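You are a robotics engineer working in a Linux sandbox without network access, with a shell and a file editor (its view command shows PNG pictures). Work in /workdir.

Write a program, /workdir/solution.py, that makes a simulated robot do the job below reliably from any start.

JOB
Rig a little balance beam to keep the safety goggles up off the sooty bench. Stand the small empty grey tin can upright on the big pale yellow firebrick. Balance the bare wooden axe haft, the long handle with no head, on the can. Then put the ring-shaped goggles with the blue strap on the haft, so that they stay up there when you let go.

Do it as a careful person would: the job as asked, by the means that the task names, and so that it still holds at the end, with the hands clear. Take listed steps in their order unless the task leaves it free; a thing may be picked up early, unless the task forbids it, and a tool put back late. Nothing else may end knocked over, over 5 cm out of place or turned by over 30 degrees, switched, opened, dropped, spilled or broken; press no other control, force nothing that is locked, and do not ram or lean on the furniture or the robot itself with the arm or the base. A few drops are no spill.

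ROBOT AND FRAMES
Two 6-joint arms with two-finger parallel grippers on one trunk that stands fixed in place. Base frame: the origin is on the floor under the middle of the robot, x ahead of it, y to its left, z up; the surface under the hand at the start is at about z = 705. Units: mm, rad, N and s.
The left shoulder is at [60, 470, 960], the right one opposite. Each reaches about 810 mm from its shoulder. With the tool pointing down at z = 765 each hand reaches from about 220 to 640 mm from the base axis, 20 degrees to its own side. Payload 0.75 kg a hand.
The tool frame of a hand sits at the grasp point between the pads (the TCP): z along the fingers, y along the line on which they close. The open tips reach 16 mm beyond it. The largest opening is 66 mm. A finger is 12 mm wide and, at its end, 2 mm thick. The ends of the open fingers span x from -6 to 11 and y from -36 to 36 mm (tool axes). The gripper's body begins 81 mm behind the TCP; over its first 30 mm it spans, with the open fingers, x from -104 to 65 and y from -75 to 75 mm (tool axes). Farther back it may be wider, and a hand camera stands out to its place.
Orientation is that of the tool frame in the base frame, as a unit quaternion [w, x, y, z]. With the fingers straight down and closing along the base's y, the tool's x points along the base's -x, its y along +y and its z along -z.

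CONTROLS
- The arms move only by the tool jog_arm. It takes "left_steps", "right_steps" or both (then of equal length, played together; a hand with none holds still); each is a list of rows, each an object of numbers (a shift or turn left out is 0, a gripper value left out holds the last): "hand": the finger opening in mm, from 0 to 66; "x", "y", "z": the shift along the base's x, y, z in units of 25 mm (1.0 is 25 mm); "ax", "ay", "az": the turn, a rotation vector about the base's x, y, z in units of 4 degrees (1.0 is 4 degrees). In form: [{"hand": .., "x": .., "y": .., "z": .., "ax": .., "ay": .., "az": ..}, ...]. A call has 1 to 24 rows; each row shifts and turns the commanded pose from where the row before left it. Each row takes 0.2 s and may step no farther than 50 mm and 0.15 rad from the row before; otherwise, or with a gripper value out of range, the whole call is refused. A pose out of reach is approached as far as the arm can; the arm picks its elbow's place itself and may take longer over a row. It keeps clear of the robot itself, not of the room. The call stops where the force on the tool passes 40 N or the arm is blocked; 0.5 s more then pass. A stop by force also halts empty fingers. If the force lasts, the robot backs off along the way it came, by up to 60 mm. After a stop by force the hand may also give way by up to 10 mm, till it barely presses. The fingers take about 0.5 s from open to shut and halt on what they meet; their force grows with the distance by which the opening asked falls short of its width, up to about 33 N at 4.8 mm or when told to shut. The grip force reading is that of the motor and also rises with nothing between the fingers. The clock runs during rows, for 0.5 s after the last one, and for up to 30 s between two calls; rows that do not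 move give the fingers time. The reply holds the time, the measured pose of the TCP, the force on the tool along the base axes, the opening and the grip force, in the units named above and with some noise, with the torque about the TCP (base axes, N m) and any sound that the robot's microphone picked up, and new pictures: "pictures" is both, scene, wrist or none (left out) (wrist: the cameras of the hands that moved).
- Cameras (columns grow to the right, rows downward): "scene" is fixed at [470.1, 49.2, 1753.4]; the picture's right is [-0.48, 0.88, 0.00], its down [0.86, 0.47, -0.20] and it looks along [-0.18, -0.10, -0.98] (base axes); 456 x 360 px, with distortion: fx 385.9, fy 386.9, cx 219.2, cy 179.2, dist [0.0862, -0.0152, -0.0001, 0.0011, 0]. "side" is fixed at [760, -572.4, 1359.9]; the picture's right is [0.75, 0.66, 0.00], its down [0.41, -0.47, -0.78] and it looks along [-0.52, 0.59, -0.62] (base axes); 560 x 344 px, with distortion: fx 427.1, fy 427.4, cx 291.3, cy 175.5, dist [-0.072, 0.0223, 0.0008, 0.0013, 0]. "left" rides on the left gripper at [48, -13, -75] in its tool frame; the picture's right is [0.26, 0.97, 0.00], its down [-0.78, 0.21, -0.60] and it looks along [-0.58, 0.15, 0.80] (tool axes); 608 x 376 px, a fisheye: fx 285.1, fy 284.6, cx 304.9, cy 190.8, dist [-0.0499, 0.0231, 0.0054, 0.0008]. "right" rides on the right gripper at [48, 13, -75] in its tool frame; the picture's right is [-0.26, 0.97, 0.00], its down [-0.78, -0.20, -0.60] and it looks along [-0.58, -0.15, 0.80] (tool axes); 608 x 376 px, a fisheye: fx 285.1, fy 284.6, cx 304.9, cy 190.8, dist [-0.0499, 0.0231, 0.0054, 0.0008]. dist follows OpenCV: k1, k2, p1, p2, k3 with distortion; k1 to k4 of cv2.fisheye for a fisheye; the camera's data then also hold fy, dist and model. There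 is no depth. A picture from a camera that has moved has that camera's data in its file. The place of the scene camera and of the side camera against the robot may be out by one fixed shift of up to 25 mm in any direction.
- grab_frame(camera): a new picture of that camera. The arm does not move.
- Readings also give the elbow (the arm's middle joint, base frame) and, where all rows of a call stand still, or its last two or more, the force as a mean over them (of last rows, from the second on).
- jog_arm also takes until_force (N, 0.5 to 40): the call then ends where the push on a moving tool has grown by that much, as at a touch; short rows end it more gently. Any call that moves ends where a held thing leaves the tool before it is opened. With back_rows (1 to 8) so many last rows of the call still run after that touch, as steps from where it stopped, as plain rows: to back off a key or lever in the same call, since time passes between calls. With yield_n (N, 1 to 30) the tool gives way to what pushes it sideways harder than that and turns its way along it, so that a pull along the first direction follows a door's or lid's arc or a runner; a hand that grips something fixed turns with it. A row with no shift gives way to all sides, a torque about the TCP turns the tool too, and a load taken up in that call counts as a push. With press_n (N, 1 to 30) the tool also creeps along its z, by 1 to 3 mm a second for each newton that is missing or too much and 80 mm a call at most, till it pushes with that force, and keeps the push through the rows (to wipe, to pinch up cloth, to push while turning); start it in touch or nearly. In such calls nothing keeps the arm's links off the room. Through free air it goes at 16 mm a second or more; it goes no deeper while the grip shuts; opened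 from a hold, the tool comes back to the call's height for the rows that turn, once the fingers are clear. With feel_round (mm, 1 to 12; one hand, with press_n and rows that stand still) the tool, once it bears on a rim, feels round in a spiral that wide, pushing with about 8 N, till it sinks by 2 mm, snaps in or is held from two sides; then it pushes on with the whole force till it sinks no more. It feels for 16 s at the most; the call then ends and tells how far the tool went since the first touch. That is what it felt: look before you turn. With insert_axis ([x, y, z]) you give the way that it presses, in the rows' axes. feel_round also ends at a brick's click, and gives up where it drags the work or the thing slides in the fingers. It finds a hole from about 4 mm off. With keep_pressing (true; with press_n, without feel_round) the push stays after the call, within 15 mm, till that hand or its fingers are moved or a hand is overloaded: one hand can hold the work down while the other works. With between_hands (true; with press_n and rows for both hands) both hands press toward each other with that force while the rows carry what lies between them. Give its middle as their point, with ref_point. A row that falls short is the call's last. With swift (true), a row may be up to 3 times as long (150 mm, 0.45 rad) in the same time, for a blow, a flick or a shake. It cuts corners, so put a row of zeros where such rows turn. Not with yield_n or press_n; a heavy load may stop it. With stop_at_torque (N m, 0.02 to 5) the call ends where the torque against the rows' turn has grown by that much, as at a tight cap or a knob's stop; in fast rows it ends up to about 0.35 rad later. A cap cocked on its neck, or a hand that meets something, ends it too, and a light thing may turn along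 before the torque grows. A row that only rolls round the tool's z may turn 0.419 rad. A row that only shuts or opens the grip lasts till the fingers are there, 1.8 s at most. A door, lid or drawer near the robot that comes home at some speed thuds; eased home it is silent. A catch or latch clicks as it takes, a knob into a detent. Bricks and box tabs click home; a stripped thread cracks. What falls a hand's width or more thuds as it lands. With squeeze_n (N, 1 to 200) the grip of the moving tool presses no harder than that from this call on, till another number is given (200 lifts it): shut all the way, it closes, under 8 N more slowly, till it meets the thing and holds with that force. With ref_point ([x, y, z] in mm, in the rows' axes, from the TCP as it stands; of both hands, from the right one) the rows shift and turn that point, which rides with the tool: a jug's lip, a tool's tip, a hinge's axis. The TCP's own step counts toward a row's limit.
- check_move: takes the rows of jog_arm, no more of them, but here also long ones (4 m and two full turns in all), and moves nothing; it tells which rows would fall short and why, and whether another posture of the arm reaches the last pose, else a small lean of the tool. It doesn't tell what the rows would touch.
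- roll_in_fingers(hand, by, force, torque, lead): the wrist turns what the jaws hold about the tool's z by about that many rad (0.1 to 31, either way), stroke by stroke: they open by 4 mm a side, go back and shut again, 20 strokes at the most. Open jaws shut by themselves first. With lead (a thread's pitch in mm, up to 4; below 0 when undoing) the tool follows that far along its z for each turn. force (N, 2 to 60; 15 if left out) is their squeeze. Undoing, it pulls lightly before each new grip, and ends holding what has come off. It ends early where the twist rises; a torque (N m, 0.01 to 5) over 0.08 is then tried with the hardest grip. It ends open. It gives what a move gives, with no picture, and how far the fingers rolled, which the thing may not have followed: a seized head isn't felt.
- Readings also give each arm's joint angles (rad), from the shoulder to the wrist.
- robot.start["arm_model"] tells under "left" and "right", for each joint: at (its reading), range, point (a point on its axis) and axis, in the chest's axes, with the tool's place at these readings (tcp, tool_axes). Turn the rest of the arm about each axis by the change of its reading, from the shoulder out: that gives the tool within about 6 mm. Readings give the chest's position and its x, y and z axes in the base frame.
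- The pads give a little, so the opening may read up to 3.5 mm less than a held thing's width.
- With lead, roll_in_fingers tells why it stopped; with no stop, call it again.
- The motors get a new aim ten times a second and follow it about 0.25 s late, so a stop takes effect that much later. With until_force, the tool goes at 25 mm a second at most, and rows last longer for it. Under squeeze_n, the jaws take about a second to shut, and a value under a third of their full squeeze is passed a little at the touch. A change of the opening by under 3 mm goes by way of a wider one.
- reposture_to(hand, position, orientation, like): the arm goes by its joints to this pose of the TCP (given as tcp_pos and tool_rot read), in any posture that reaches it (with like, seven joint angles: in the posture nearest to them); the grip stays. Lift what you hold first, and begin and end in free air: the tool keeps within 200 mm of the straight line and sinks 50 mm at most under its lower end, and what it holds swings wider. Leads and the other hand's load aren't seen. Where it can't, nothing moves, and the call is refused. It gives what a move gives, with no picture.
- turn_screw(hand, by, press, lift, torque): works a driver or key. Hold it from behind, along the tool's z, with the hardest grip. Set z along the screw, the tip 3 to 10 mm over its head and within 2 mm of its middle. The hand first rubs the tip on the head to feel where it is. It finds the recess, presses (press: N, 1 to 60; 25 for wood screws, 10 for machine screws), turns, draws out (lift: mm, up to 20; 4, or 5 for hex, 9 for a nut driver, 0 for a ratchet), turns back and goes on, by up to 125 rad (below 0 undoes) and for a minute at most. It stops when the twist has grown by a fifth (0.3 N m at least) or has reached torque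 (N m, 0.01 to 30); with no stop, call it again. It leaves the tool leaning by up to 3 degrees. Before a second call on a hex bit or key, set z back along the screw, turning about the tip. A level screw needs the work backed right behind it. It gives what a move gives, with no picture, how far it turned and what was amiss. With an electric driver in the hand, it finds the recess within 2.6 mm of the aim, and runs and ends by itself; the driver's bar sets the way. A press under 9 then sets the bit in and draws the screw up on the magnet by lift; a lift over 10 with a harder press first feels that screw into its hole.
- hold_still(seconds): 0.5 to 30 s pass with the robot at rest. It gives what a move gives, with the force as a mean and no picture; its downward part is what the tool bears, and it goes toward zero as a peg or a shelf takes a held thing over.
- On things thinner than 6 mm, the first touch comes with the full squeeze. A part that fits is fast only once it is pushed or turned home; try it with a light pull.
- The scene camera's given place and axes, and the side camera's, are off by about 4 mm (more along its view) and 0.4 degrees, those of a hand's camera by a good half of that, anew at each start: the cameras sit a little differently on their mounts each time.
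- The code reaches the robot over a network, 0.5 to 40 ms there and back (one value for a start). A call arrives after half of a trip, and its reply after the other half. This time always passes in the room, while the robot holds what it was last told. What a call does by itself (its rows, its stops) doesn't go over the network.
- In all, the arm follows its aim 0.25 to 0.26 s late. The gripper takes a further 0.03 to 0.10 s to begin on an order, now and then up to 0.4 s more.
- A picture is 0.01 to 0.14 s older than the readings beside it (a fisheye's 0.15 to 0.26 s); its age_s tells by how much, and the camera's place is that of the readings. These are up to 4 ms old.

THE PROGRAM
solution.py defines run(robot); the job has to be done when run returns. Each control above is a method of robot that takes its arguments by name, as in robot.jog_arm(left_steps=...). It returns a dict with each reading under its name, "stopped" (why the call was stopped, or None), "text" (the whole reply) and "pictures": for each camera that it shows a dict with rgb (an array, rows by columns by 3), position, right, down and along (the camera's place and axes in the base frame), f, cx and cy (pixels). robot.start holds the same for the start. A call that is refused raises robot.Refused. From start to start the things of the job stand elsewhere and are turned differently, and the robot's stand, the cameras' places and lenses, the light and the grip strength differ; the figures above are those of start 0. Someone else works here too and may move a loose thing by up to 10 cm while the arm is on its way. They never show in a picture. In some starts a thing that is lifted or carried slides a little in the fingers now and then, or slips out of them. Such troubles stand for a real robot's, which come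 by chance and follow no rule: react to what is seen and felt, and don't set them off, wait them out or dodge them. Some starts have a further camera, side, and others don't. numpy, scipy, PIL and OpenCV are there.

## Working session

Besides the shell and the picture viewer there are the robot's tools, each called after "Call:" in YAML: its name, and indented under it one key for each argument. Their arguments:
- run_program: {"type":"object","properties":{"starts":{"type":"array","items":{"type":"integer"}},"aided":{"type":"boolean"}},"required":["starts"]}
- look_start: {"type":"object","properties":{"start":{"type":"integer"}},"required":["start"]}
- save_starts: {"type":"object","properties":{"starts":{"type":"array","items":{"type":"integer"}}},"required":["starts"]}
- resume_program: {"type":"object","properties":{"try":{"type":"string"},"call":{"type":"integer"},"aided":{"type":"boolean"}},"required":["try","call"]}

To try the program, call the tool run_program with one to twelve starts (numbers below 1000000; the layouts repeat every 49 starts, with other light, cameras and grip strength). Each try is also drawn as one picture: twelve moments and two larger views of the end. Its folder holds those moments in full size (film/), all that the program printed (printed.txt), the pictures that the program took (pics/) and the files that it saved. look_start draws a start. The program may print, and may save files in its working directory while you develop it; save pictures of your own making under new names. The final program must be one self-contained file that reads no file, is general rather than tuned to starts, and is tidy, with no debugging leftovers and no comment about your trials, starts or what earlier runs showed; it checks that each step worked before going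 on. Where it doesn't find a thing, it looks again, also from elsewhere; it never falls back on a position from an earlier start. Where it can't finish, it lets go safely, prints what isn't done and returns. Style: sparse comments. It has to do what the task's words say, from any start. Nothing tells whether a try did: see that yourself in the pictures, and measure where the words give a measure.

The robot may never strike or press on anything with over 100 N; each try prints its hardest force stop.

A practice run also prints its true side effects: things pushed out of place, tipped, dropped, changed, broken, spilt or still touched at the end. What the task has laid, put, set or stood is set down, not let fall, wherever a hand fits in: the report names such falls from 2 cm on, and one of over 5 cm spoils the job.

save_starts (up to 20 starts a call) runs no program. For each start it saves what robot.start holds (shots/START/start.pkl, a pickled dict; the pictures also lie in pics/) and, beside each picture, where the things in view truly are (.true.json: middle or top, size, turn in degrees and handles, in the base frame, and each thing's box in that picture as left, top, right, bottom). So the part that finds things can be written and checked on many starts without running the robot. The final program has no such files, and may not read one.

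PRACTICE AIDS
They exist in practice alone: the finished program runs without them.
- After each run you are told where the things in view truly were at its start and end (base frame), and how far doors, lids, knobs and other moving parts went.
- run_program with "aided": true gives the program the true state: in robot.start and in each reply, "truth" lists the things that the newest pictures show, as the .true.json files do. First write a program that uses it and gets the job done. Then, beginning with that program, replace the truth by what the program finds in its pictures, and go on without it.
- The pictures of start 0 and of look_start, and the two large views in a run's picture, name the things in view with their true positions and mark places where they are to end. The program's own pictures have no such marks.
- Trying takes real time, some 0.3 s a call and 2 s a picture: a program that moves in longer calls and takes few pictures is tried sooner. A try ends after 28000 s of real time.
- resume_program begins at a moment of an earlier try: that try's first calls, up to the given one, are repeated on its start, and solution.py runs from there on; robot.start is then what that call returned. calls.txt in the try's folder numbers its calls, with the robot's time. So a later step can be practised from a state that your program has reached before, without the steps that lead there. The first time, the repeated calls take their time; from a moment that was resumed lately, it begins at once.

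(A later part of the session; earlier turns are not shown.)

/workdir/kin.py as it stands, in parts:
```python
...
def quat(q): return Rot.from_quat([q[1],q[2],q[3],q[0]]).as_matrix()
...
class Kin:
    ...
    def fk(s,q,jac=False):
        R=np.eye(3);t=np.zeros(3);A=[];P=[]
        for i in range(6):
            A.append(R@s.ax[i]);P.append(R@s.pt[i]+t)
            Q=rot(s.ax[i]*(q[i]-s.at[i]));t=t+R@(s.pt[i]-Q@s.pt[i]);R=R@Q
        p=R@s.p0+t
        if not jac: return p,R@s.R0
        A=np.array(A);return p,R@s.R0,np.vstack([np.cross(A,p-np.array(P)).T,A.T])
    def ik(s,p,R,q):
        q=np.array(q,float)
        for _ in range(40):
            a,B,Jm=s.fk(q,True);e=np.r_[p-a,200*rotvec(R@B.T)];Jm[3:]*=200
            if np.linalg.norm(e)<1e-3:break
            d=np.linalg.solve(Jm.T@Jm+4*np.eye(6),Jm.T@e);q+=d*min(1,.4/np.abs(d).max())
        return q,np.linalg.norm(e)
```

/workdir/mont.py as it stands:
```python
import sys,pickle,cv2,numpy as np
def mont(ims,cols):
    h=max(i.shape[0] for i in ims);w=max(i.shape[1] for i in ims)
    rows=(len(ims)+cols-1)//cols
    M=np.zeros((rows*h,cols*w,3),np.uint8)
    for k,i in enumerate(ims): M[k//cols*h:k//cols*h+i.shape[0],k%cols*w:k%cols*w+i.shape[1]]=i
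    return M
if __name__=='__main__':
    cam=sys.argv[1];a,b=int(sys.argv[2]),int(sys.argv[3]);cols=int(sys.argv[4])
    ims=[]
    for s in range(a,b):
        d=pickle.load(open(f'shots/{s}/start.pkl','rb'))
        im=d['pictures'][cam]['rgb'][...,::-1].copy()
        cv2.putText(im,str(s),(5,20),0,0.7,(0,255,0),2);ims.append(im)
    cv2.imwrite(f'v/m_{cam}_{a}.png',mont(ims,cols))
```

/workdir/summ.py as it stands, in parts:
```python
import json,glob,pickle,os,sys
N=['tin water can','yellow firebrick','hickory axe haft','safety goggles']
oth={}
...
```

```bash
cd /workdir && python3 -c "
import pickle,cv2,numpy as np
from mont import mont
from kin import *
L=pickle.load(open('runs/005_start14/log.pkl','rb'))
st=L[0][2];K=Kin(st,'left')
ims=[]
np.set_printoptions(suppress=True,linewidth=200)
for i,(n,k,o) in enumerate(L):
    if n=='jog_arm' and o['pictures']:
        ims.append(o['pictures']['left']['rgb'][...,::-1]);print([(t['centre'],t['yaw']) for t in o['truth'] if 'gogg' in t['name']],o['time'])
    if n=='note' and k[1]=='left':
        o=L[i-1][2];q=np.array(o['left_joint angles'])[J];qc,e=K.ik(k[2],k[3],q)
        print(k[2].round(),(o['left_tcp_pos']-k[2]).round(1),(K.fk(q)[0]-o['left_tcp_pos']).round(1),((q-qc)*1000).round(),qc.round(2),o['left_contact_force'])
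cv2.imwrite('v/a.png',mont(ims[:9],3))
"
```

```text
[([487.0, 278.0, 742.0], 64.0)] 8.2
[527. 299. 864.] [-1.2  0.7  4.6] [ 0.4 -0.1 -0.1] [  4.  15. -46.  -7.  74.   8.] [ 0.39  0.51  1.52 -0.11  0.97 -2.52] [6.5, -3.7, 3.3]
[([515.0, 336.0, 742.0], 75.0)] 10.3
[508. 318. 864.] [-2.6  1.4 -7.9] [ 0.3 -0.   0.4] [ -3.  41. -45.  13.  67. -19.] [ 0.39  0.48  1.57 -0.19  1.03 -1.87] [15.9, -7.1, -4.8]
[([515.0, 336.0, 742.0], 75.0)] 12.5
[481. 323. 864.] [-2.6  2.9 -7. ] [-0.1 -0.5 -0.7] [-11.  39. -37.  27.  57. -29.] [ 0.41  0.46  1.6  -0.19  1.13 -1.25] [16.5, -5.8, -4.9]
[([515.0, 336.0, 742.0], 75.0)] 14.6
[456. 311. 864.] [-1.4  4.2 -5.5] [0.1 0.2 0.4] [-18.  26. -22.  24.  37. -33.] [ 0.43  0.46  1.6  -0.12  1.22 -0.65] [16.4, -6.8, -4.2]
[([515.0, 336.0, 742.0], 75.0)] 16.8
[443. 288. 864.] [-3.2  3.8 -2.9] [0.6 0.3 0.1] [-14.   9.  -0.  18.  17. -18.] [ 0.45  0.48  1.57 -0.01  1.27 -0.07] [-1.4, 1.8, -6.1]
[([515.0, 336.0, 742.0], 75.0)] 18.9
[445. 260. 864.] [-1.9  3.   5.4] [ 0.1 -0.5 -0. ] [ -8. -19.  14.  10.   1. -12.] [0.46 0.51 1.52 0.09 1.27 0.51] [-3.8, 2.4, 1.1]
[([515.0, 336.0, 742.0], 75.0)] 21.0
[463. 240. 864.] [-2.4  3.9  7.6] [ 0.2 -0.1  0.3] [ -2. -25.  14. -10.   7.   2.] [0.45 0.54 1.47 0.17 1.21 1.08] [-9.7, 6.2, 2.7]
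[([515.0, 336.0, 742.0], 75.0)] 23.2
[489. 233. 864.] [-4.   1.2  7.3] [ 0.4  0.  -0.1] [  8. -23.  12. -21.   7.  18.] [0.43 0.56 1.43 0.19 1.13 1.66] [-8.8, 4.1, 2.1]
[([515.0, 336.0, 742.0], 75.0)] 25.3
[479. 186. 835.] [-1.6  2.2  6.9] [ 0.4 -0.2  0.4] [  5. -22.  20. -16.  -1.   3.] [ 0.74  0.81  1.12 -0.39  1.43  2.15] [-14.9, 15.0, 1.2]
[([515.0, 336.0, 742.0], 75.0)] 27.4
[427. 207. 835.] [-2.8  5.3 -7.2] [ 0.4 -0.   0.1] [-1. 15.  6. -8. 10.  5.] [ 0.81  0.5   1.7  -0.53  0.98  1.82] [11.8, -12.3, -7.0]
[([515.0, 336.0, 742.0], 75.0)] 29.6
[397. 254. 835.] [-3.4  2.9 -1.9] [ 0.1 -0.   0.1] [ -3.  -3.   9.  15.   2. -23.] [ 0.72  0.25  2.14 -0.65  0.53  1.34] [10.4, -10.1, -6.0]
[([515.0, 336.0, 742.0], 75.0)] 31.7
[400. 310. 835.] [-3.1  1.1  0.8] [ 0.1 -0.  -0.1] [ -17.   -5.   -3.  100.   34. -110.] [ 0.42  0.14  2.31  0.18  0.26 -0.27] [9.9, -6.5, -8.1]
[([515.0, 336.0, 742.0], 75.0)] 33.8
[434. 354. 835.] [-3.8  0.9  9.2] [ 0.2 -0.5  0.5] [-10. -23.  -6. -10.  51.   9.] [ 0.12  0.26  2.13  0.66  0.62 -1.54] [-12.4, -0.7, 1.6]
[([515.0, 336.0, 742.0], 75.0)] 36.0
[487. 371. 835.] [-3.5  1.7  7.6] [ 0.2 -0.3 -0.2] [ -6.  -3. -21.  -8.  58.  15.] [ 0.04  0.51  1.69  0.5   1.06 -1.98] [-15.7, -1.8, 2.0]
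[([515.0, 336.0, 742.0], 75.0)] 38.1
[540. 354. 835.] [-2.1  3.4  7.3] [-0.  -0.2 -0.2] [ -5.  11. -40.  -5.  65.  23.] [ 0.1   0.83  1.1   0.33  1.51 -2.32] [-21.6, 1.7, 0.9]
[400. 200. 950.] [-1.8  4.7 -7.5] [0.3 0.1 0. ] [-15.  12.   5.  22.  12. -24.] [ 0.68  0.19  1.71 -0.03  1.07  0.17] [1.0, -0.2, -8.2]
[400. 200. 930.] [-0.5  3.1  5.3] [ 0.1 -0.4  0.2] [-13. -11.  -5.  24.  20. -22.] [ 0.68  0.21  1.75 -0.03  1.01  0.17] [6.8, -3.3, 3.2]
[400. 200. 928.] [-0.3  3.2  6.1] [ 0.  -0.6  0.4] [-13. -13.  -5.  24.  19. -23.] [ 0.68  0.22  1.75 -0.03  1.    0.17] [5.6, -3.2, 3.8]
[400. 200. 926.] [-0.4  2.9  7.2] [-0.2  0.2 -0.1] [-13. -16.  -3.  23.  20. -23.] [ 0.68  0.22  1.75 -0.03  1.    0.17] [5.5, -3.2, 3.1]
[400. 200. 928.] [-0.6  2.9  5.1] [-0.   0.2 -0. ] [-13. -13.   0.  23.  14. -23.] [ 0.68  0.22  1.75 -0.03  1.    0.17] [0.7, 1.0, -0.1]
[400. 200. 930.] [-1.4  3.4  3. ] [-0.2 -0.6 -0. ] [-11. -11.   4.  23.  11. -22.] [ 0.68  0.21  1.75 -0.03  1.01  0.17] [-3.4, 2.7, -3.6]
[400. 200. 932.] [-2.3  3.8  0.7] [ 0.1 -0.5  0.7] [-11.  -8.   5.  22.  11. -22.] [ 0.68  0.21  1.74 -0.03  1.02  0.17] [-4.4, 4.4, -5.7]
[400. 200. 934.] [-2.6  4.2 -0.5] [ 0.1 -0.7  0.3] [-11.  -6.   7.  22.  10. -22.] [ 0.68  0.21  1.74 -0.03  1.02  0.17] [-3.5, 2.8, -6.2]
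[400. 200. 936.] [-2.  4. -1.] [-0.  -0.8  0.2] [-11.  -3.   6.  22.   9. -22.] [ 0.68  0.21  1.73 -0.03  1.03  0.17] [-3.0, 3.2, -5.6]
[400. 200. 938.] [-2.3  4.  -1.8] [-0.1 -0.5 -0.3] [-11.  -1.   7.  22.  10. -21.] [ 0.68  0.2   1.73 -0.03  1.03  0.17] [-2.8, 1.5, -7.5]
[400. 200. 940.] [-2.5  4.1 -3. ] [-0.  -0.5 -0. ] [-11.   1.   6.  22.  11. -21.] [ 0.68  0.2   1.73 -0.03  1.04  0.17] [-1.6, 1.4, -6.9]
[400. 200. 942.] [-2.1  4.  -3.7] [-0.3 -0.5  0.3] [-11.   2.   7.  22.   9. -21.] [ 0.68  0.2   1.72 -0.03  1.05  0.17] [-2.2, 1.7, -6.3]
[420. 200. 942.] [-3.   2.7  7.5] [ 0.1 -0.6  0.5] [ -7. -24.   7.  18.   9. -17.] [ 0.65  0.25  1.65 -0.03  1.07  0.14] [-13.0, 7.7, -3.1]
[418. 200. 942.] [-0.9  2.7  7.5] [-0.  -0.6  0.5] [-10. -19.   0.  19.  11. -21.] [ 0.66  0.24  1.66 -0.03  1.07  0.14] [-2.2, 1.8, 1.8]
[416. 200. 942.] [1.  2.7 7.3] [ 0.1 -0.5 -0.2] [-13. -12.  -7.  20.  14. -24.] [ 0.66  0.24  1.67 -0.03  1.06  0.15] [2.6, -1.8, 3.5]
[414. 200. 942.] [1.  2.8 5.5] [-0.4 -0.5 -0.6] [-13.  -7.  -7.  20.  16. -22.] [ 0.66  0.23  1.67 -0.03  1.06  0.15] [6.5, -3.9, 2.7]
[412. 200. 942.] [0.8 3.2 3.4] [-0.3 -0.4  0.1] [-14.  -4.  -7.  21.  18. -23.] [ 0.66  0.23  1.68 -0.03  1.06  0.15] [8.1, -5.5, 3.2]
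[410. 200. 942.] [0.1 2.8 1.5] [ 0.7 -0.4  0.5] [-14.   1.  -9.  22.  18. -22.] [ 0.67  0.22  1.69 -0.03  1.06  0.16] [9.2, -6.3, 2.8]
[410. 220. 942.] [-1.5  1.4 -4.4] [ 0.5 -0.6  0.6] [ -7.  15. -10.  18.  21. -17.] [ 0.63  0.19  1.74 -0.02  1.04  0.11] [14.0, -10.7, 0.1]
[410. 218. 942.] [-1.5  3.4 -4.3] [ 0.5 -0.6  0.5] [-11.  11.  -5.  19.  19. -22.] [ 0.63  0.19  1.74 -0.02  1.04  0.12] [4.6, -4.8, -4.4]
[410. 216. 942.] [-1.6  5.  -3.9] [ 0.9 -0.5  0.1] [-15.   8.  -0.  20.  15. -24.] [ 0.64  0.19  1.73 -0.02  1.04  0.12] [0.8, 0.3, -5.6]
[410. 214. 942.] [-1.8  5.1 -3.3] [0.1 0.1 0.2] [-15.   3.   4.  20.  16. -23.] [ 0.64  0.2   1.73 -0.02  1.05  0.13] [-1.4, 1.8, -6.4]
[410. 212. 942.] [-2.3  5.  -2. ] [ 0.3 -0.3  0.1] [-14.  -1.   5.  21.  14. -23.] [ 0.64  0.2   1.72 -0.02  1.05  0.13] [-2.6, 3.5, -5.3]
[410. 212. 942.] [-2.3  4.8 -1.7] [ 0.3 -0.1 -0.2] [-14.  -1.   5.  21.  14. -23.] [ 0.64  0.2   1.72 -0.02  1.05  0.13] [-2.0, 3.5, -5.6]
[410. 212. 942.] [-1.9  4.5 -1.5] [ 0.4 -0.1  0.3] [-14.  -1.   3.  21.  14. -23.] [ 0.64  0.2   1.72 -0.02  1.05  0.13] [-2.3, 2.2, -5.3]
```

View /workdir/v/a.png

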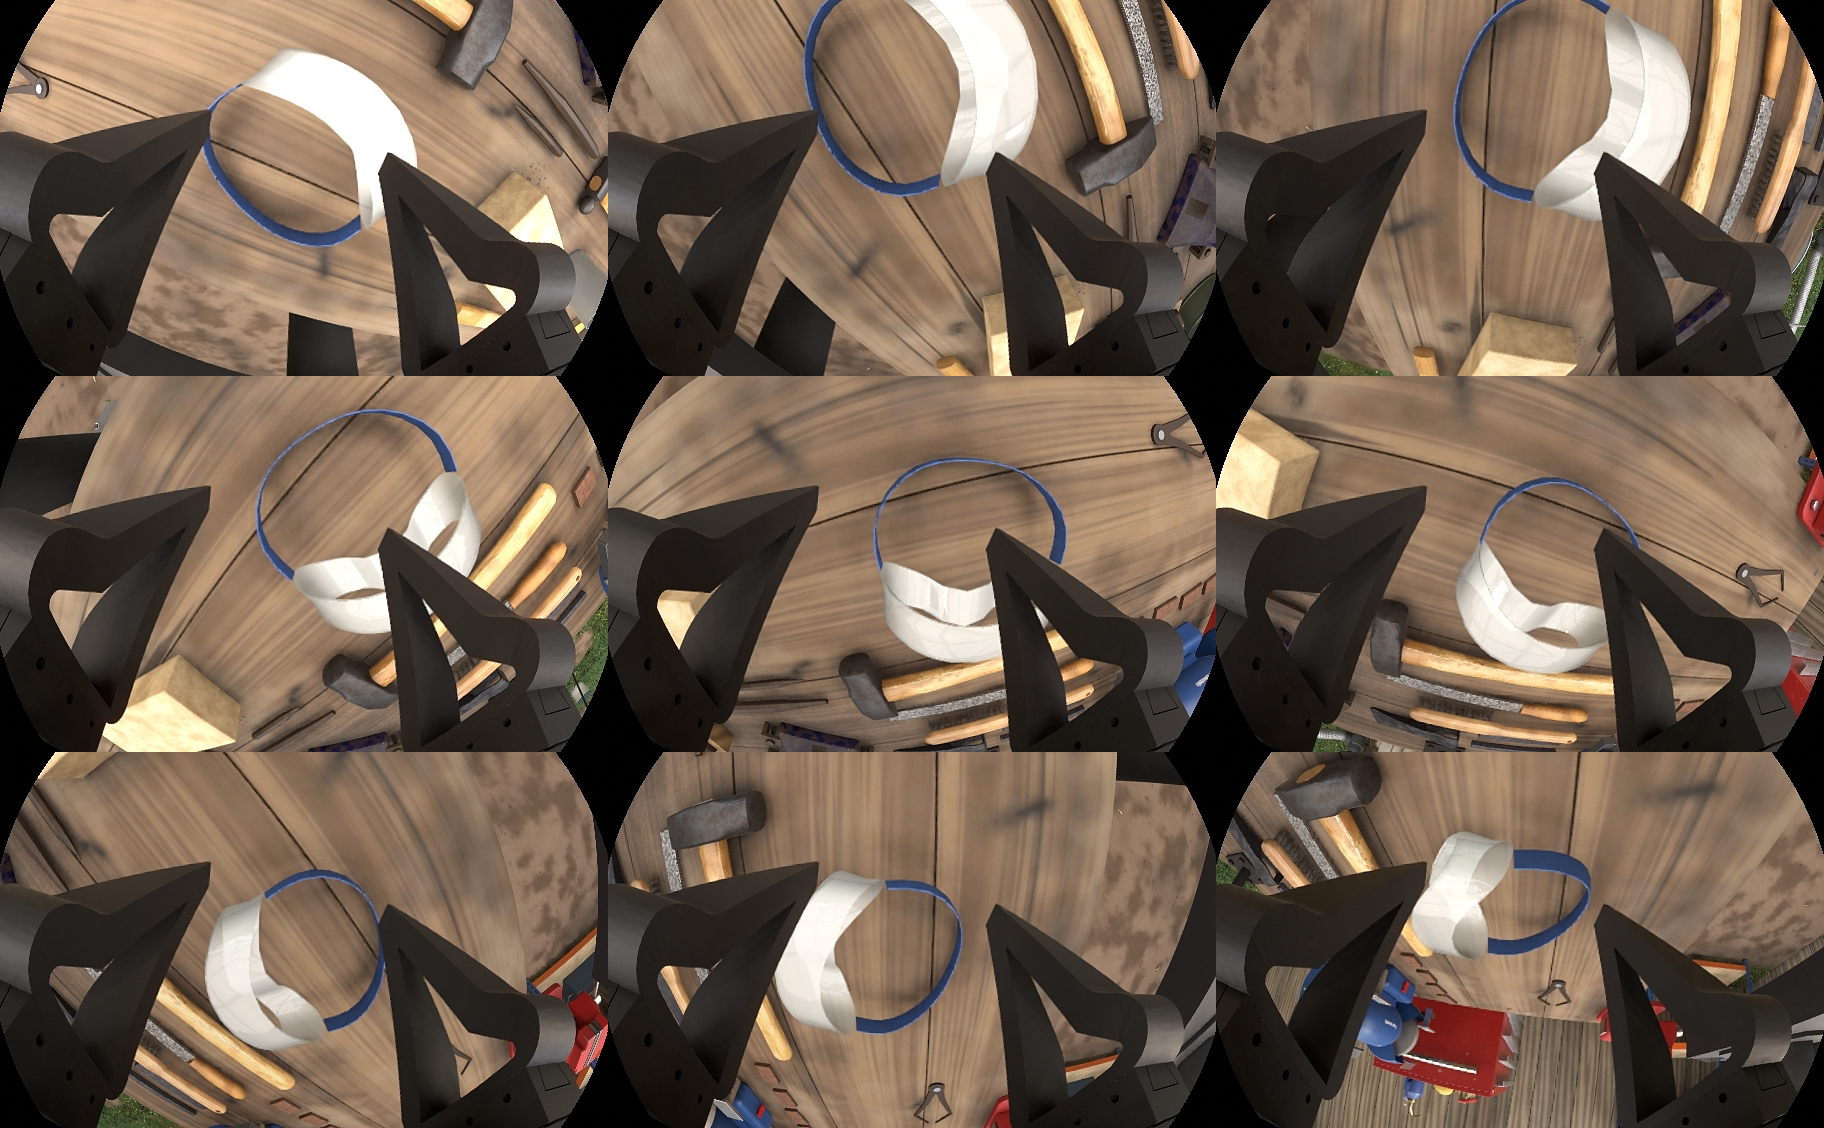

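```bash
cd /workdir && cat > vis0.py <<'E'
import numpy as np, cv2, pickle, json, glob
from scipy.optimize import least_squares
from kin import *
class Cam:
    def __init__(s,pic):
        s.rgb=pic['rgb'];s.p=np.array(pic['position'],float)
        s.R=Rot.from_matrix(np.array([pic['right'],pic['down'],pic['along']],float).T).as_matrix()
        s.f=np.array([pic['f'],pic['fy']]);s.c=np.array([pic['cx'],pic['cy']]);s.k=np.array(pic['dist']);s.fish=pic['model']=='fisheye'
        s.h,s.w=s.rgb.shape[:2]
    def local(s,P):
        r=np.hypot(P[...,0],P[...,1])+1e-9;k=s.k
        if s.fish:
            t=np.minimum(np.arctan2(r,P[...,2]),1.6);u=t*t
            return P[...,:2]*(t*(1+u*(k[0]+u*(k[1]+u*(k[2]+u*k[3]))))/r)[...,None]*s.f+s.c
        z=np.maximum(P[...,2],r/1.5);x=P[...,0]/z;y=P[...,1]/z;u=x*x+y*y;g=1+u*(k[0]+u*(k[1]+u*k[4]))
        return np.stack([x*g+2*k[2]*x*y+k[3]*(u+2*x*x),y*g+k[2]*(u+2*y*y)+2*k[3]*x*y],-1)*s.f+s.c
    def proj(s,X): return s.local((X-s.p)@s.R)
    def ortho(s,z,x0=200,x1=720,y0=-620,y1=660,res=2.):
        xs=np.arange(x0,x1,res);ys=np.arange(y0,y1,res)
        G=np.stack([*np.meshgrid(xs,ys,indexing='ij'),np.full((len(xs),len(ys)),z)],-1)
        uv=s.proj(G).astype(np.float32)
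        return cv2.remap(s.rgb,uv[...,0],uv[...,1],cv2.INTER_LINEAR)
def truth(s):
    th={}
    for f in glob.glob(f'shots/{s}/pics/*.true.json'):
        for t in json.load(open(f))['things']: th[t['name'].split()[-1]]=t
    return th
def start(s): return pickle.load(open(f'shots/{s}/start.pkl','rb'))
E
cat > t1.py <<'E'
from vis0 import *
from mont import mont
ims=[]
for s in [0,4,8,11,20,25,33,48]:
    d=start(s);T=truth(s)
    for c in ['scene','left']:
        C=Cam(d['pictures'][c]);o=C.ortho(720,res=2.5)[...,::-1].copy()
        for n in ['can','firebrick','haft','goggles']:
            x,y,_=T[n]['centre'];cv2.circle(o,(int((y+620)/2.5),int((x-200)/2.5)),3,(0,0,255),-1)
        cv2.putText(o,f'{s} {c}',(5,20),0,0.6,(0,255,0),2);ims.append(o)
cv2.imwrite('v/a.png',mont(ims,4))
E
python3 t1.py
```

```text
(no output)
```

View /workdir/v/a.png

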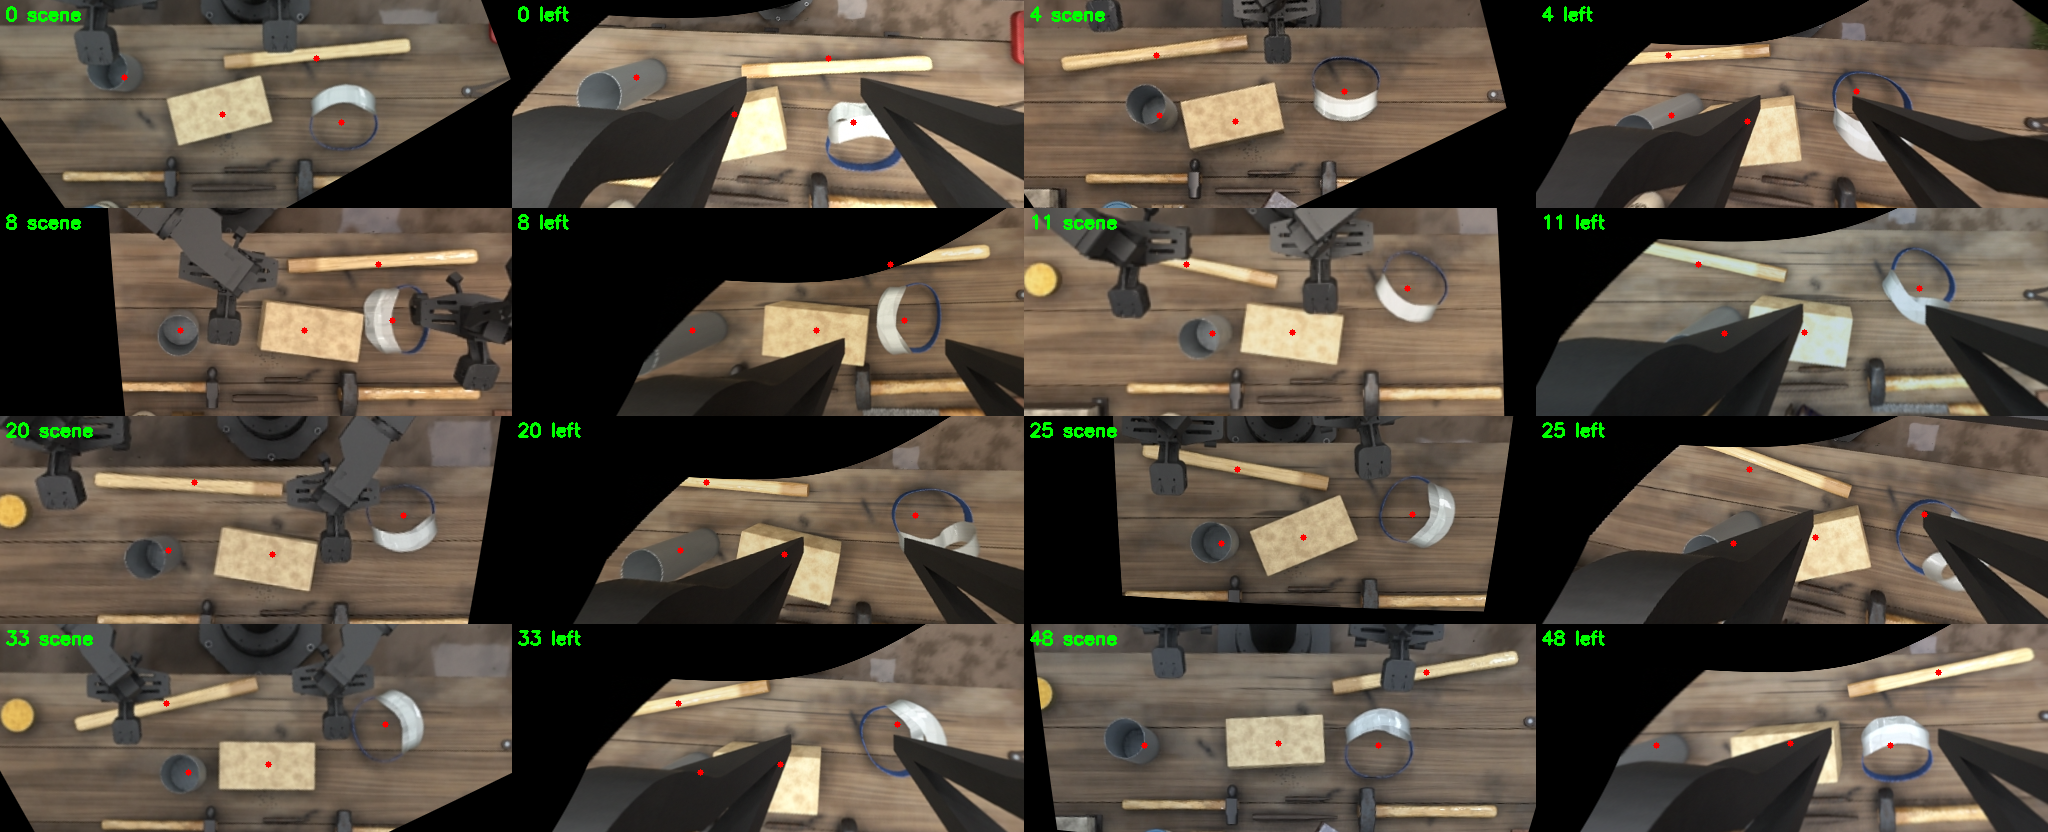

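```bash
cd /workdir && cat > t2.py <<'E'
from vis0 import *
from mont import mont
ims=[]
for side in ['left','right']:
    A=np.array([start(s)['pictures'][side]['rgb'].max(2) for s in range(60)])
    m=np.percentile(A,85,axis=0)
    ims.append(cv2.cvtColor(m.astype(np.uint8),cv2.COLOR_GRAY2BGR))
    d=start(0);C=Cam(d['pictures'][side]);R=quat(d[side+'_tool_rot']);p=np.array(d[side+'_tcp_pos'])
    print((C.p-p)@R,(R.T@C.R).T.round(3))
    for P in [[11,33,16],[-6,33,16],[11,-33,16],[-6,-33,16],[0,0,0]]+[[0,y,z] for y in (-33,33) for z in (0,-20,-40,-60)]:
        u=C.proj(p+R@np.array(P,float));cv2.circle(ims[-1],tuple(int(x) for x in u),2,(0,0,255),-1)
    for x in range(0,608,50): cv2.line(ims[-1],(x,0),(x,8),(0,255,0))
    for y in range(0,376,50): cv2.line(ims[-1],(0,y),(8,y),(0,255,0))
cv2.imwrite('v/a.png',cv2.resize(mont(ims,2),None,fx=1.5,fy=1.5))
for s in range(8):
    p=start(s)['pictures']['left'];print(p['f'],p['cx'],p['cy'],p['dist'])
    d=start(s);C=Cam(p);R=quat(d['left_tool_rot']);print(((C.p-d['left_tcp_pos'])@R).round(1),(R.T@C.R).T.round(2).ravel())
E
python3 t2.py
```

```text
[ 47.97689142 -12.29195183 -75.17084415] [[ 0.255  0.967 -0.001]
 [-0.776  0.204 -0.597]
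 [-0.577  0.153  0.802]]
[ 47.75305887  12.7959215  -75.41962451] [[-0.257  0.967  0.002]
 [-0.776 -0.205 -0.596]
 [-0.576 -0.154  0.803]]
285.1 304.9 190.8 [-0.0499  0.0231  0.0054  0.0008]
[ 48.  -12.3 -75.2] [ 0.26  0.97 -0.   -0.78  0.2  -0.6  -0.58  0.15  0.8 ]
285.1 304.9 190.8 [-0.0499  0.0231  0.0054  0.0008]
[ 47.9 -13.1 -75.4] [ 0.26  0.97 -0.   -0.78  0.2  -0.6  -0.58  0.15  0.8 ]
285.1 304.9 190.8 [-0.0499  0.0231  0.0054  0.0008]
[ 47.9 -13.  -75.5] [ 0.26  0.97 -0.   -0.78  0.2  -0.6  -0.58  0.15  0.8 ]
285.1 304.9 190.8 [-0.0499  0.0231  0.0054  0.0008]
[ 48.4 -12.8 -75.7] [ 0.26  0.97  0.   -0.78  0.21 -0.6  -0.58  0.15  0.8 ]
285.1 304.9 190.8 [-0.0499  0.0231  0.0054  0.0008]
[ 48.6 -12.7 -75.5] [ 0.26  0.97  0.   -0.77  0.21 -0.6  -0.58  0.15  0.8 ]
285.1 304.9 190.8 [-0.0499  0.0231  0.0054  0.0008]
[ 47.7 -13.3 -75.5] [ 0.25  0.97 -0.   -0.78  0.2  -0.6  -0.58  0.15  0.8 ]
285.1 304.9 190.8 [-0.0499  0.0231  0.0054  0.0008]
[ 47.  -13.2 -75.6] [ 0.26  0.97  0.   -0.78  0.21 -0.6  -0.58  0.15  0.8 ]
285.1 304.9 190.8 [-0.0499  0.0231  0.0054  0.0008]
[ 47.4 -13.2 -75.4] [ 0.26  0.97  0.   -0.78  0.21 -0.6  -0.58  0.15  0.8 ]
```

View /workdir/v/a.png

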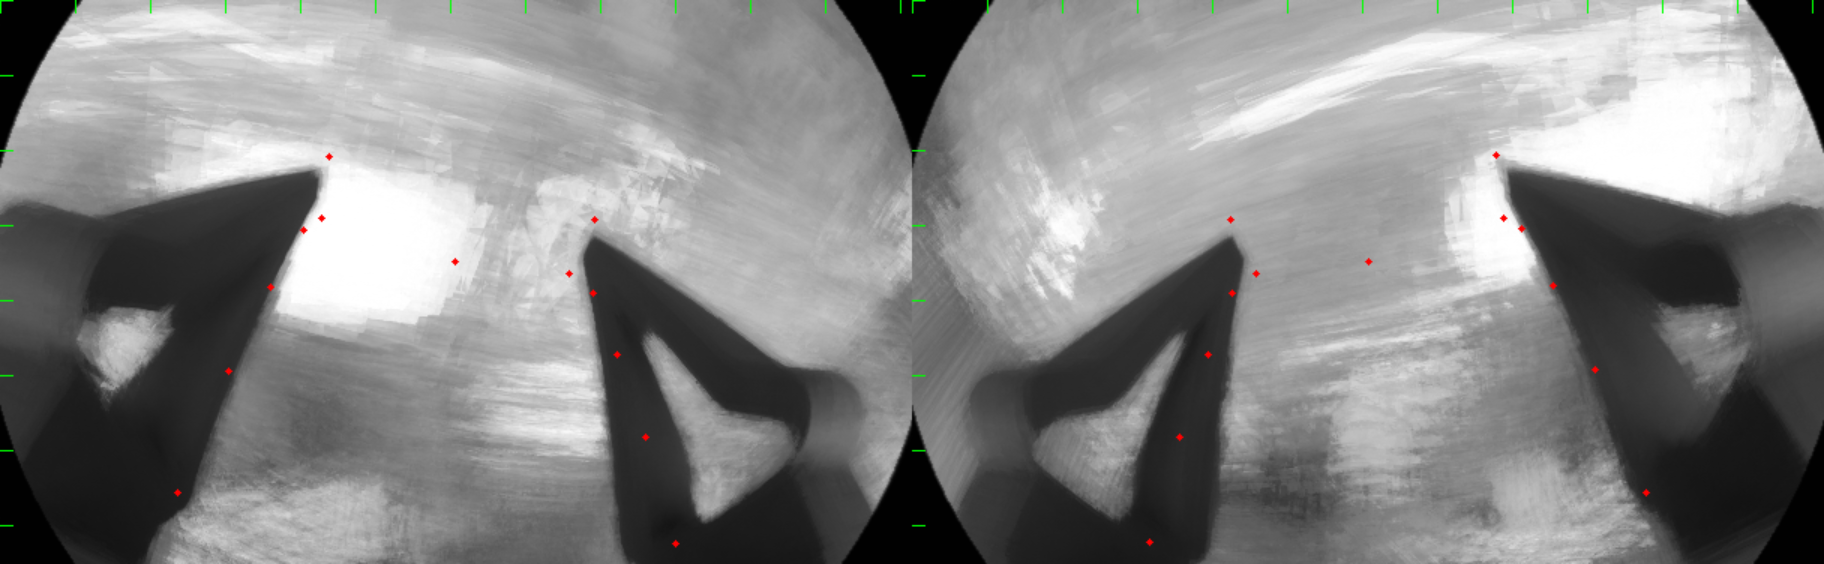

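```bash
cd /workdir && cat > fit0.py <<'E'
from vis0 import *
class Shape:
    def __init__(s,grids):
        V=[];F=[];K=[];n=0
        for g,kind,wrap in grids:
            a,b=g.shape[:2];idx=np.arange(a*b).reshape(a,b)+n
            if wrap: idx=np.c_[idx,idx[:,0]]
            f=np.stack([idx[:-1,:-1],idx[1:,:-1],idx[1:,1:],idx[:-1,1:]],-1).reshape(-1,4)
            V.append(g.reshape(-1,3));F.append(f);K+=[kind]*len(f);n+=a*b
        s.V=np.vstack(V);s.F=np.vstack(F);K=np.array(K)
        E={}
        for i,f in enumerate(s.F):
            for a,b in zip(f,np.roll(f,1)): E.setdefault((min(a,b),max(a,b)),[]).append(i)
        s.E=np.array(list(E));s.EF=np.array([[v[0],v[-1]] for v in E.values()]);s.kind=K[s.EF[:,0]]
        s.update()
    def update(s):
        Q=s.V[s.F];s.N=np.cross(Q[:,2]-Q[:,0],Q[:,3]-Q[:,1]);s.C=Q.mean(1)
    def mask(s,cam,R,t,k=2):
        uv=cam.proj(s.V@R.T+t);m=np.zeros((cam.h*k,cam.w*k),np.uint8)
        P=np.round(((uv+.5)*k-.5)*16).astype(np.int32)
        for f in P[s.F]: cv2.fillConvexPoly(m,f,1,shift=4)
        return uv,m
    def outline(s,cam,R,t,gap=3.):
        uv,m=s.mask(cam,R,t)
        front=np.einsum('ij,ij->i',s.N,(cam.p-t)@R-s.C)>0
        e=np.flatnonzero((s.EF[:,0]==s.EF[:,1])|(front[s.EF[:,0]]!=front[s.EF[:,1]]))
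        d=uv[s.E[e,1]]-uv[s.E[e,0]];L=np.hypot(*d.T)+1e-9;cum=np.cumsum(L)
        at=np.arange(gap/2,cum[-1],gap);j=np.searchsorted(cum,at);w=(1-(cum[j]-at)/L[j])[:,None];e=e[j]
        X=s.V[s.E[e,0]]*(1-w)+s.V[s.E[e,1]]*w;u=cam.proj(X@R.T+t);n=(d[j]/L[j,None])[:,::-1]*[1,-1]
        a=pick(m,(u+1.2*n+.5)*2-.5);b=pick(m,(u-1.2*n+.5)*2-.5)
        own=s.C[s.EF[e,0]]-X;inward=np.einsum('ij,ij->i',cam.proj((X+.01*own)@R.T+t)-u,n)>0
        flip=np.where(a==b,inward,a>b);n[flip]*=-1
        ok=(a+b<2)
        return X[ok],u[ok],n[ok],s.kind[e[ok]],(e[ok],w[ok])
def pick(im,u):
    i=np.round(u).astype(int)
    return im[np.clip(i[...,1],0,im.shape[0]-1),np.clip(i[...,0],0,im.shape[1]-1)]
def loft(z,sec): return np.array([np.c_[c,np.full(len(c),h)] for h,c in zip(z,sec)])
def brick():
    c=np.array([[115,57],[-115,57],[-115,-57],[115,-57],[115,57]],float)
    ring=np.vstack([np.linspace(c[i],c[i+1],8,endpoint=False) for i in range(4)])
    return Shape([(loft([0,0,0,32,64,64,64],[ring*k for k in(.001,.5,1,1,1,.5,.001)]),0,True)])
def can():
    a=np.linspace(0,2*np.pi,40,endpoint=False);ring=45*np.c_[np.cos(a),np.sin(a)]
    return Shape([(loft([0,0,40,80,120,120],[ring*k for k in(.001,1,1,1,1,.001)]),1,True)])
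def haft(st=None):
    a=np.linspace(0,2*np.pi,20,endpoint=False)
    if st is None: st=np.array([[x,16,11,0] for x in np.linspace(-230,230,13)],float)
    st=np.vstack([st[0]*[1,.001,.001,1],st,st[-1]*[1,.001,.001,1]])
    return Shape([(np.array([np.c_[np.full(20,x),y+w*np.cos(a),11.5+h*np.sin(a)] for x,w,h,y in st]),0,True)])
def finger_mask(cam,side,width):
    Rc=np.array([[.256,.967,0],[-.776,.205,-.597],[-.577,.153,.802]]);pc=np.array([48,-13,-75.3])
    if side=='right': Rc=Rc*[[-1,1,-1],[1,-1,1],[1,-1,1]];pc=pc*[1,-1,1]
    m=np.zeros((cam.h,cam.w),np.uint8)
    for sg in(-1,1):
        P=np.array([[x,sg*(width/2+y),z] for z,xs,ys in[(16,(-4,10),(0,3)),(-30,(-12,19),(0,27)),(-42,(-15,27),(0,75)),(-75,(-22,27),(0,75))] for x in xs for y in ys])
        w=np.linspace(0,1,9)[:,None,None,None]
        for a in range(3):
            Q=P[4*a:4*a+8];Q=(Q[:,None]*w+Q[None]*(1-w)).reshape(-1,3)
            cv2.fillConvexPoly(m,cv2.convexHull(cam.local((Q-pc)@Rc.T).astype(np.int32)),1)
    yy,xx=np.mgrid[:cam.h,:cam.w];m[np.hypot(xx-cam.c[0],yy-cam.c[1])>cam.f[0]*1.07]=1
    return cv2.dilate(m,np.ones((7,7),np.uint8))
def sig(x): return 1/(1+np.exp(-np.clip(x,-30,30)))
class View(Cam):
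    def __init__(s,pic,side=None,width=66):
        super().__init__(pic);s.side=side
        s.bad=finger_mask(s,side,width) if side else np.zeros((s.h,s.w),np.uint8)
        s.bad[:2]=s.bad[-2:]=1;s.bad[:,:2]=s.bad[:,-2:]=1
        G=np.stack([*np.meshgrid(np.arange(320,620,6.),np.arange(-600,600,6.)),np.full((200,50),705.)],-1).reshape(-1,3)
        u=s.proj(G);s.log=np.log(cv2.GaussianBlur(s.rgb.astype(np.float32),(0,0),.6)+12)
        c=pick(s.log,u[pick(s.bad,u)==0]);w=c[:,0]-c[:,2]
        s.ref=np.median(c[w>np.percentile(w,35)],0)
        r,g,b=np.moveaxis(s.log-s.ref,-1,0);l=g;u=b-r;v=g-(r+b)/2
        s.luv=np.dstack([l,u,v]).astype(np.float32)
        s.prob=[sig((l+4*v-.45)/.12)*sig((.3-u)/.06),sig((u-.2)/.05)*sig((.75-u)/.08)*sig((.45-l)/.1),sig((l-.3)/.1)*sig((u-.2)/.05),sig((u-.55)/.15)]
        s.prob=np.dstack(s.prob).astype(np.float32)
    def lines(s,u,n,kind,reach):
        d=np.arange(-reach-3,reach+3.1,.5);P=(u[:,None]+d[:,None]*n[:,None]).astype(np.float32)
        get=lambda im:cv2.remap(im,P[...,0],P[...,1],cv2.INTER_LINEAR,borderMode=cv2.BORDER_REPLICATE)
        c=get(s.luv)*[1,1.6,3];p=get(s.prob)[np.arange(len(u)),:,kind];bad=pick(s.bad,P)
        rgb=get(s.rgb.astype(np.float32))
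        g=np.linalg.norm(c[:,8:-4]-c[:,4:-8],axis=2)
        pin=(p[:,:-12]+p[:,2:-10]+p[:,4:-8])/3;pout=(p[:,12:]+p[:,10:-2]+p[:,8:-4])/3
        S=g/(g+.25)*(.1+pin)*(1.1-pout)*(1-np.maximum(bad[:,:-12],bad[:,12:]))
        return d[6:-6],S,np.linalg.norm(rgb[:,8:-4]-rgb[:,4:-8],axis=2),pick(s.bad,u)==0
    def edges(s,u,n,kind,reach):
        d,S,g,ok=s.lines(u,n,kind,reach);i=np.arange(len(u))
        j=(S*np.exp(-.5*(d/reach)**2)).argmax(1);w=S[i,j]
        near=np.abs(np.arange(len(d))-j[:,None])<=3;j=np.clip((g*near).argmax(1),1,len(d)-2)
        a,b,c=g[i,j-1],g[i,j],g[i,j+1]
        return d[j]+np.clip(.25*(c-a)/np.maximum(2*b-a-c,1e-3),-.5,.5),np.clip(w*2.5-.2,0,1)*ok,ok
def pose(t,z=705): return rot([0,0,np.radians(t['yaw'])]),np.array([*t['centre'][:2],z],float)
def fitcam(V,objs,pivot,x0=None,sp=8,sr=.08):
    p0,R0=V.p.copy(),V.R.copy()
    def setx(x): Q=rot(x[3:]);V.p=pivot+x[:3]+Q@(p0-pivot);V.R=Q@R0
    def outl():
        O=[(o.outline(V,R,t),R,t) for o,R,t in objs]
        X=np.vstack([o[0]@R.T+t for o,R,t in O]);u,n,k=[np.concatenate([o[i] for o,_,_ in O]) for i in(1,2,3)]
        ok=(u>-20).all(1)&(u<[V.w+20,V.h+20]).all(1)
        return X[ok],u[ok],n[ok],k[ok]
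    if x0 is None:
        X,u,n,k=outl();best=[]
        g=np.radians(np.arange(-7,7.1,1.))
        for a in g:
            for b in g:
                for c in np.radians([-5,-2.5,0,2.5,5]):
                    x=np.r_[0,0,0,R0@[a,b,c]];setx(x);uu=V.proj(X);ok=pick(V.bad,uu)==0
                    sc=((pick(V.prob,uu-4*n)-pick(V.prob,uu+4*n))[np.arange(len(k)),k]*ok).sum()
                    best.append((sc,x))
        x=max(best,key=lambda b:b[0])[1]
    else: x=x0
    for reach in[12,8,5,3,3]:
        setx(x);X,u,n,k=outl();d,w,ok=V.edges(u,n,k,reach);m=u+d[:,None]*n
        def res(x):
            setx(x);r=((V.proj(X)-m)*n).sum(1);c=reach/4
            return np.r_[w*np.sign(r)*c*np.sqrt(np.log1p((r/c)**2))/1.5,x[:3]/sp,x[3:]/sr]
        o=least_squares(res,x,x_scale=[1,1,1,.005,.005,.005]);x=o.x
    setx(x);r=((V.proj(X)-m)*n).sum(1)
    return x,np.sqrt(np.diag(np.linalg.inv(o.jac.T@o.jac))),(X,m,w,r,k,ok)
def draw(V,X,w=None,k=2):
    im=cv2.resize(V.rgb[...,::-1],None,fx=k,fy=k,interpolation=cv2.INTER_CUBIC)
    for i,u in enumerate(V.proj(X)): cv2.circle(im,tuple(int(round(a)) for a in (u+.5)*k-.5),1,(0,255,0) if w is None or w[i]>.3 else (0,0,255),-1)
    return im
E
cat > t3.py <<'E'
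from fit0 import *
from mont import mont
np.set_printoptions(suppress=True,linewidth=200)
L=pickle.load(open('runs/004_start1/log.pkl','rb'));T=truth(1)
objs=[(brick(),*pose(T['firebrick'])),(can(),*pose(T['can'])),(haft(),*pose(T['haft']))]
ims=[]
for side,o in L[1:-1]:
    V=View(o['pictures'][side],side)
    pv=V.p+V.R@[0,-5,90]
    x,sd,(X,m,w,r,k,ok)=fitcam(V,objs,pv)
    print(side,pv.round(),x[:3].round(1),np.degrees(x[3:]).round(1),'cam',np.degrees(x[3:]@V.R).round(1),sd[:3].round(1),np.degrees(sd[3:]).round(2),int(w.sum()),np.median(np.abs(r[w>.3])).round(2))
    im=draw(V,X,w,1);im[cv2.morphologyEx(V.bad,cv2.MORPH_GRADIENT,np.ones((2,2)))>0]=(255,255,0);ims.append(im)
cv2.imwrite('v/a.png',mont(ims[:3]+ims[10:13],3))
E
python3 t3.py
```

```text
left [329. 199. 998.] [-1.4  3.1  9.5] [-0.1 -0.7  3. ] cam [-0.7  1.8 -2.4] [6.5 6.  4.6] [0.87 1.17 0.69] 66 0.24
left [379. 102. 984.] [-3.7  6.6 -2.4] [-3.1 -2.4  0.5] cam [-3.6 -0.8 -1.3] [4.6 2.7 2.1] [0.5  0.93 0.25] 202 0.49
left [399. 120. 943.] [ 2.2 13.8  5.5] [-2.7 -0.4  0.9] cam [-1.8 -0.5 -2.2] [4.9 1.7 2.9] [0.39 1.26 0.19] 205 0.39
left [437.  65. 944.] [-1.7 -1.9  5.1] [-2.6 -1.1  0.7] cam [-2.4 -0.3 -1.6] [2.1 1.  1.2] [0.26 0.53 0.15] 229 0.27
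left [ 378.  101. 1005.] [-5.4 -1.5 -1. ] [-2.6 -2.3  1. ] cam [-1.6 -1.9 -2.6] [3.7 1.6 2.2] [0.29 0.76 0.17] 222 0.35
left [418. 199. 973.] [-0.1 -0.4  2.3] [-1.4 -2.   1.7] cam [-2.3  1.9 -0.2] [2.7 1.9 2.1] [0.27 0.54 0.15] 210 0.37
left [378. 251. 901.] [-1.6  3.   1. ] [ 0.4 -2.1  1.1] cam [-2.2  0.6 -1. ] [6.6 7.1 7.5] [1.42 1.87 0.96] 29 0.62
left [396. 300. 956.] [ 1.8 -1.3 -1.7] [ 1.  -3.3  0.3] cam [-3.2  1.4  0.1] [7.4 7.7 7.8] [1.2  2.19 1.13] 27 0.47
left [330. 152. 949.] [-2.4 11.5  5.6] [-3.7  0.1 -0.3] cam [ 0.4 -2.3 -2.9] [2.7 2.3 3.6] [0.4  0.78 0.22] 185 0.41
left [ 328.  200. 1001.] [-1.6  4.8  9. ] [-0.3 -0.8  2.9] cam [-0.8  1.7 -2.4] [6.5 6.1 4.9] [0.87 1.22 0.72] 68 0.27
right [ 329. -204. 1001.] [ 3.1  3.8 -0.4] [-0.5  0.7 -1.3] cam [ 0.8 -1.   0.9] [3.6 1.7 2.1] [0.34 0.8  0.14] 288 0.51
right [ 379. -104.  982.] [ 0.6  7.6 -2.4] [-1.5 -0.2 -1.6] cam [ 0.5 -2.1  0.2] [2.9 2.8 1.1] [0.47 0.66 0.32] 253 0.58
right [ 399. -121.  940.] [-0.5  4.   0.5] [-0.6 -0.1 -1.5] cam [ 0.1 -1.6  0.3] [2.  1.2 1.2] [0.23 0.61 0.27] 165 0.32
right [437. -66. 940.] [ 6.8 -2.2 -0.4] [ 0.4  1.1 -0.5] cam [ 0.6 -0.1  1.1] [2.1 3.8 1.4] [0.73 0.43 0.57] 146 0.11
right [ 379. -102. 1001.] [ 8.5 -2.5  0.2] [-0.   1.7 -0.9] cam [ 1.6 -0.9  0.4] [2.8 1.3 0.9] [0.25 0.56 0.1 ] 323 0.41
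right [ 420. -200.  970.] [ 3.7  1.2 -1.7] [ 0.4  0.4 -0.3] cam [-0.2  0.2  0.6] [1.7 0.5 0.6] [0.17 0.42 0.15] 239 0.33
right [ 331. -251.  947.] [ 0.3 -2.6 -2.1] [-0.1  0.3 -1.1] cam [ 0.3 -0.8  0.8] [3.  1.1 1.4] [0.25 0.79 0.11] 336 0.69
right [ 397. -302.  954.] [-0.4 -2.7  0.1] [ 0.4  0.  -1.4] cam [ 0.  -0.2  1.5] [5.1 1.7 0.6] [0.37 1.23 0.1 ] 247 0.62
right [ 331. -151.  946.] [ 4.4 -1.6  0.9] [-0.1  1.1 -1.2] cam [ 1.  -1.2  0.6] [1.6 1.2 1.3] [0.21 0.47 0.12] 312 0.59
right [ 329. -201.  998.] [ 2.6  4.1 -1.3] [-0.6  0.6 -1.3] cam [ 0.7 -1.1  0.8] [3.8 1.8 2.3] [0.36 0.86 0.14] 289 0.52
```

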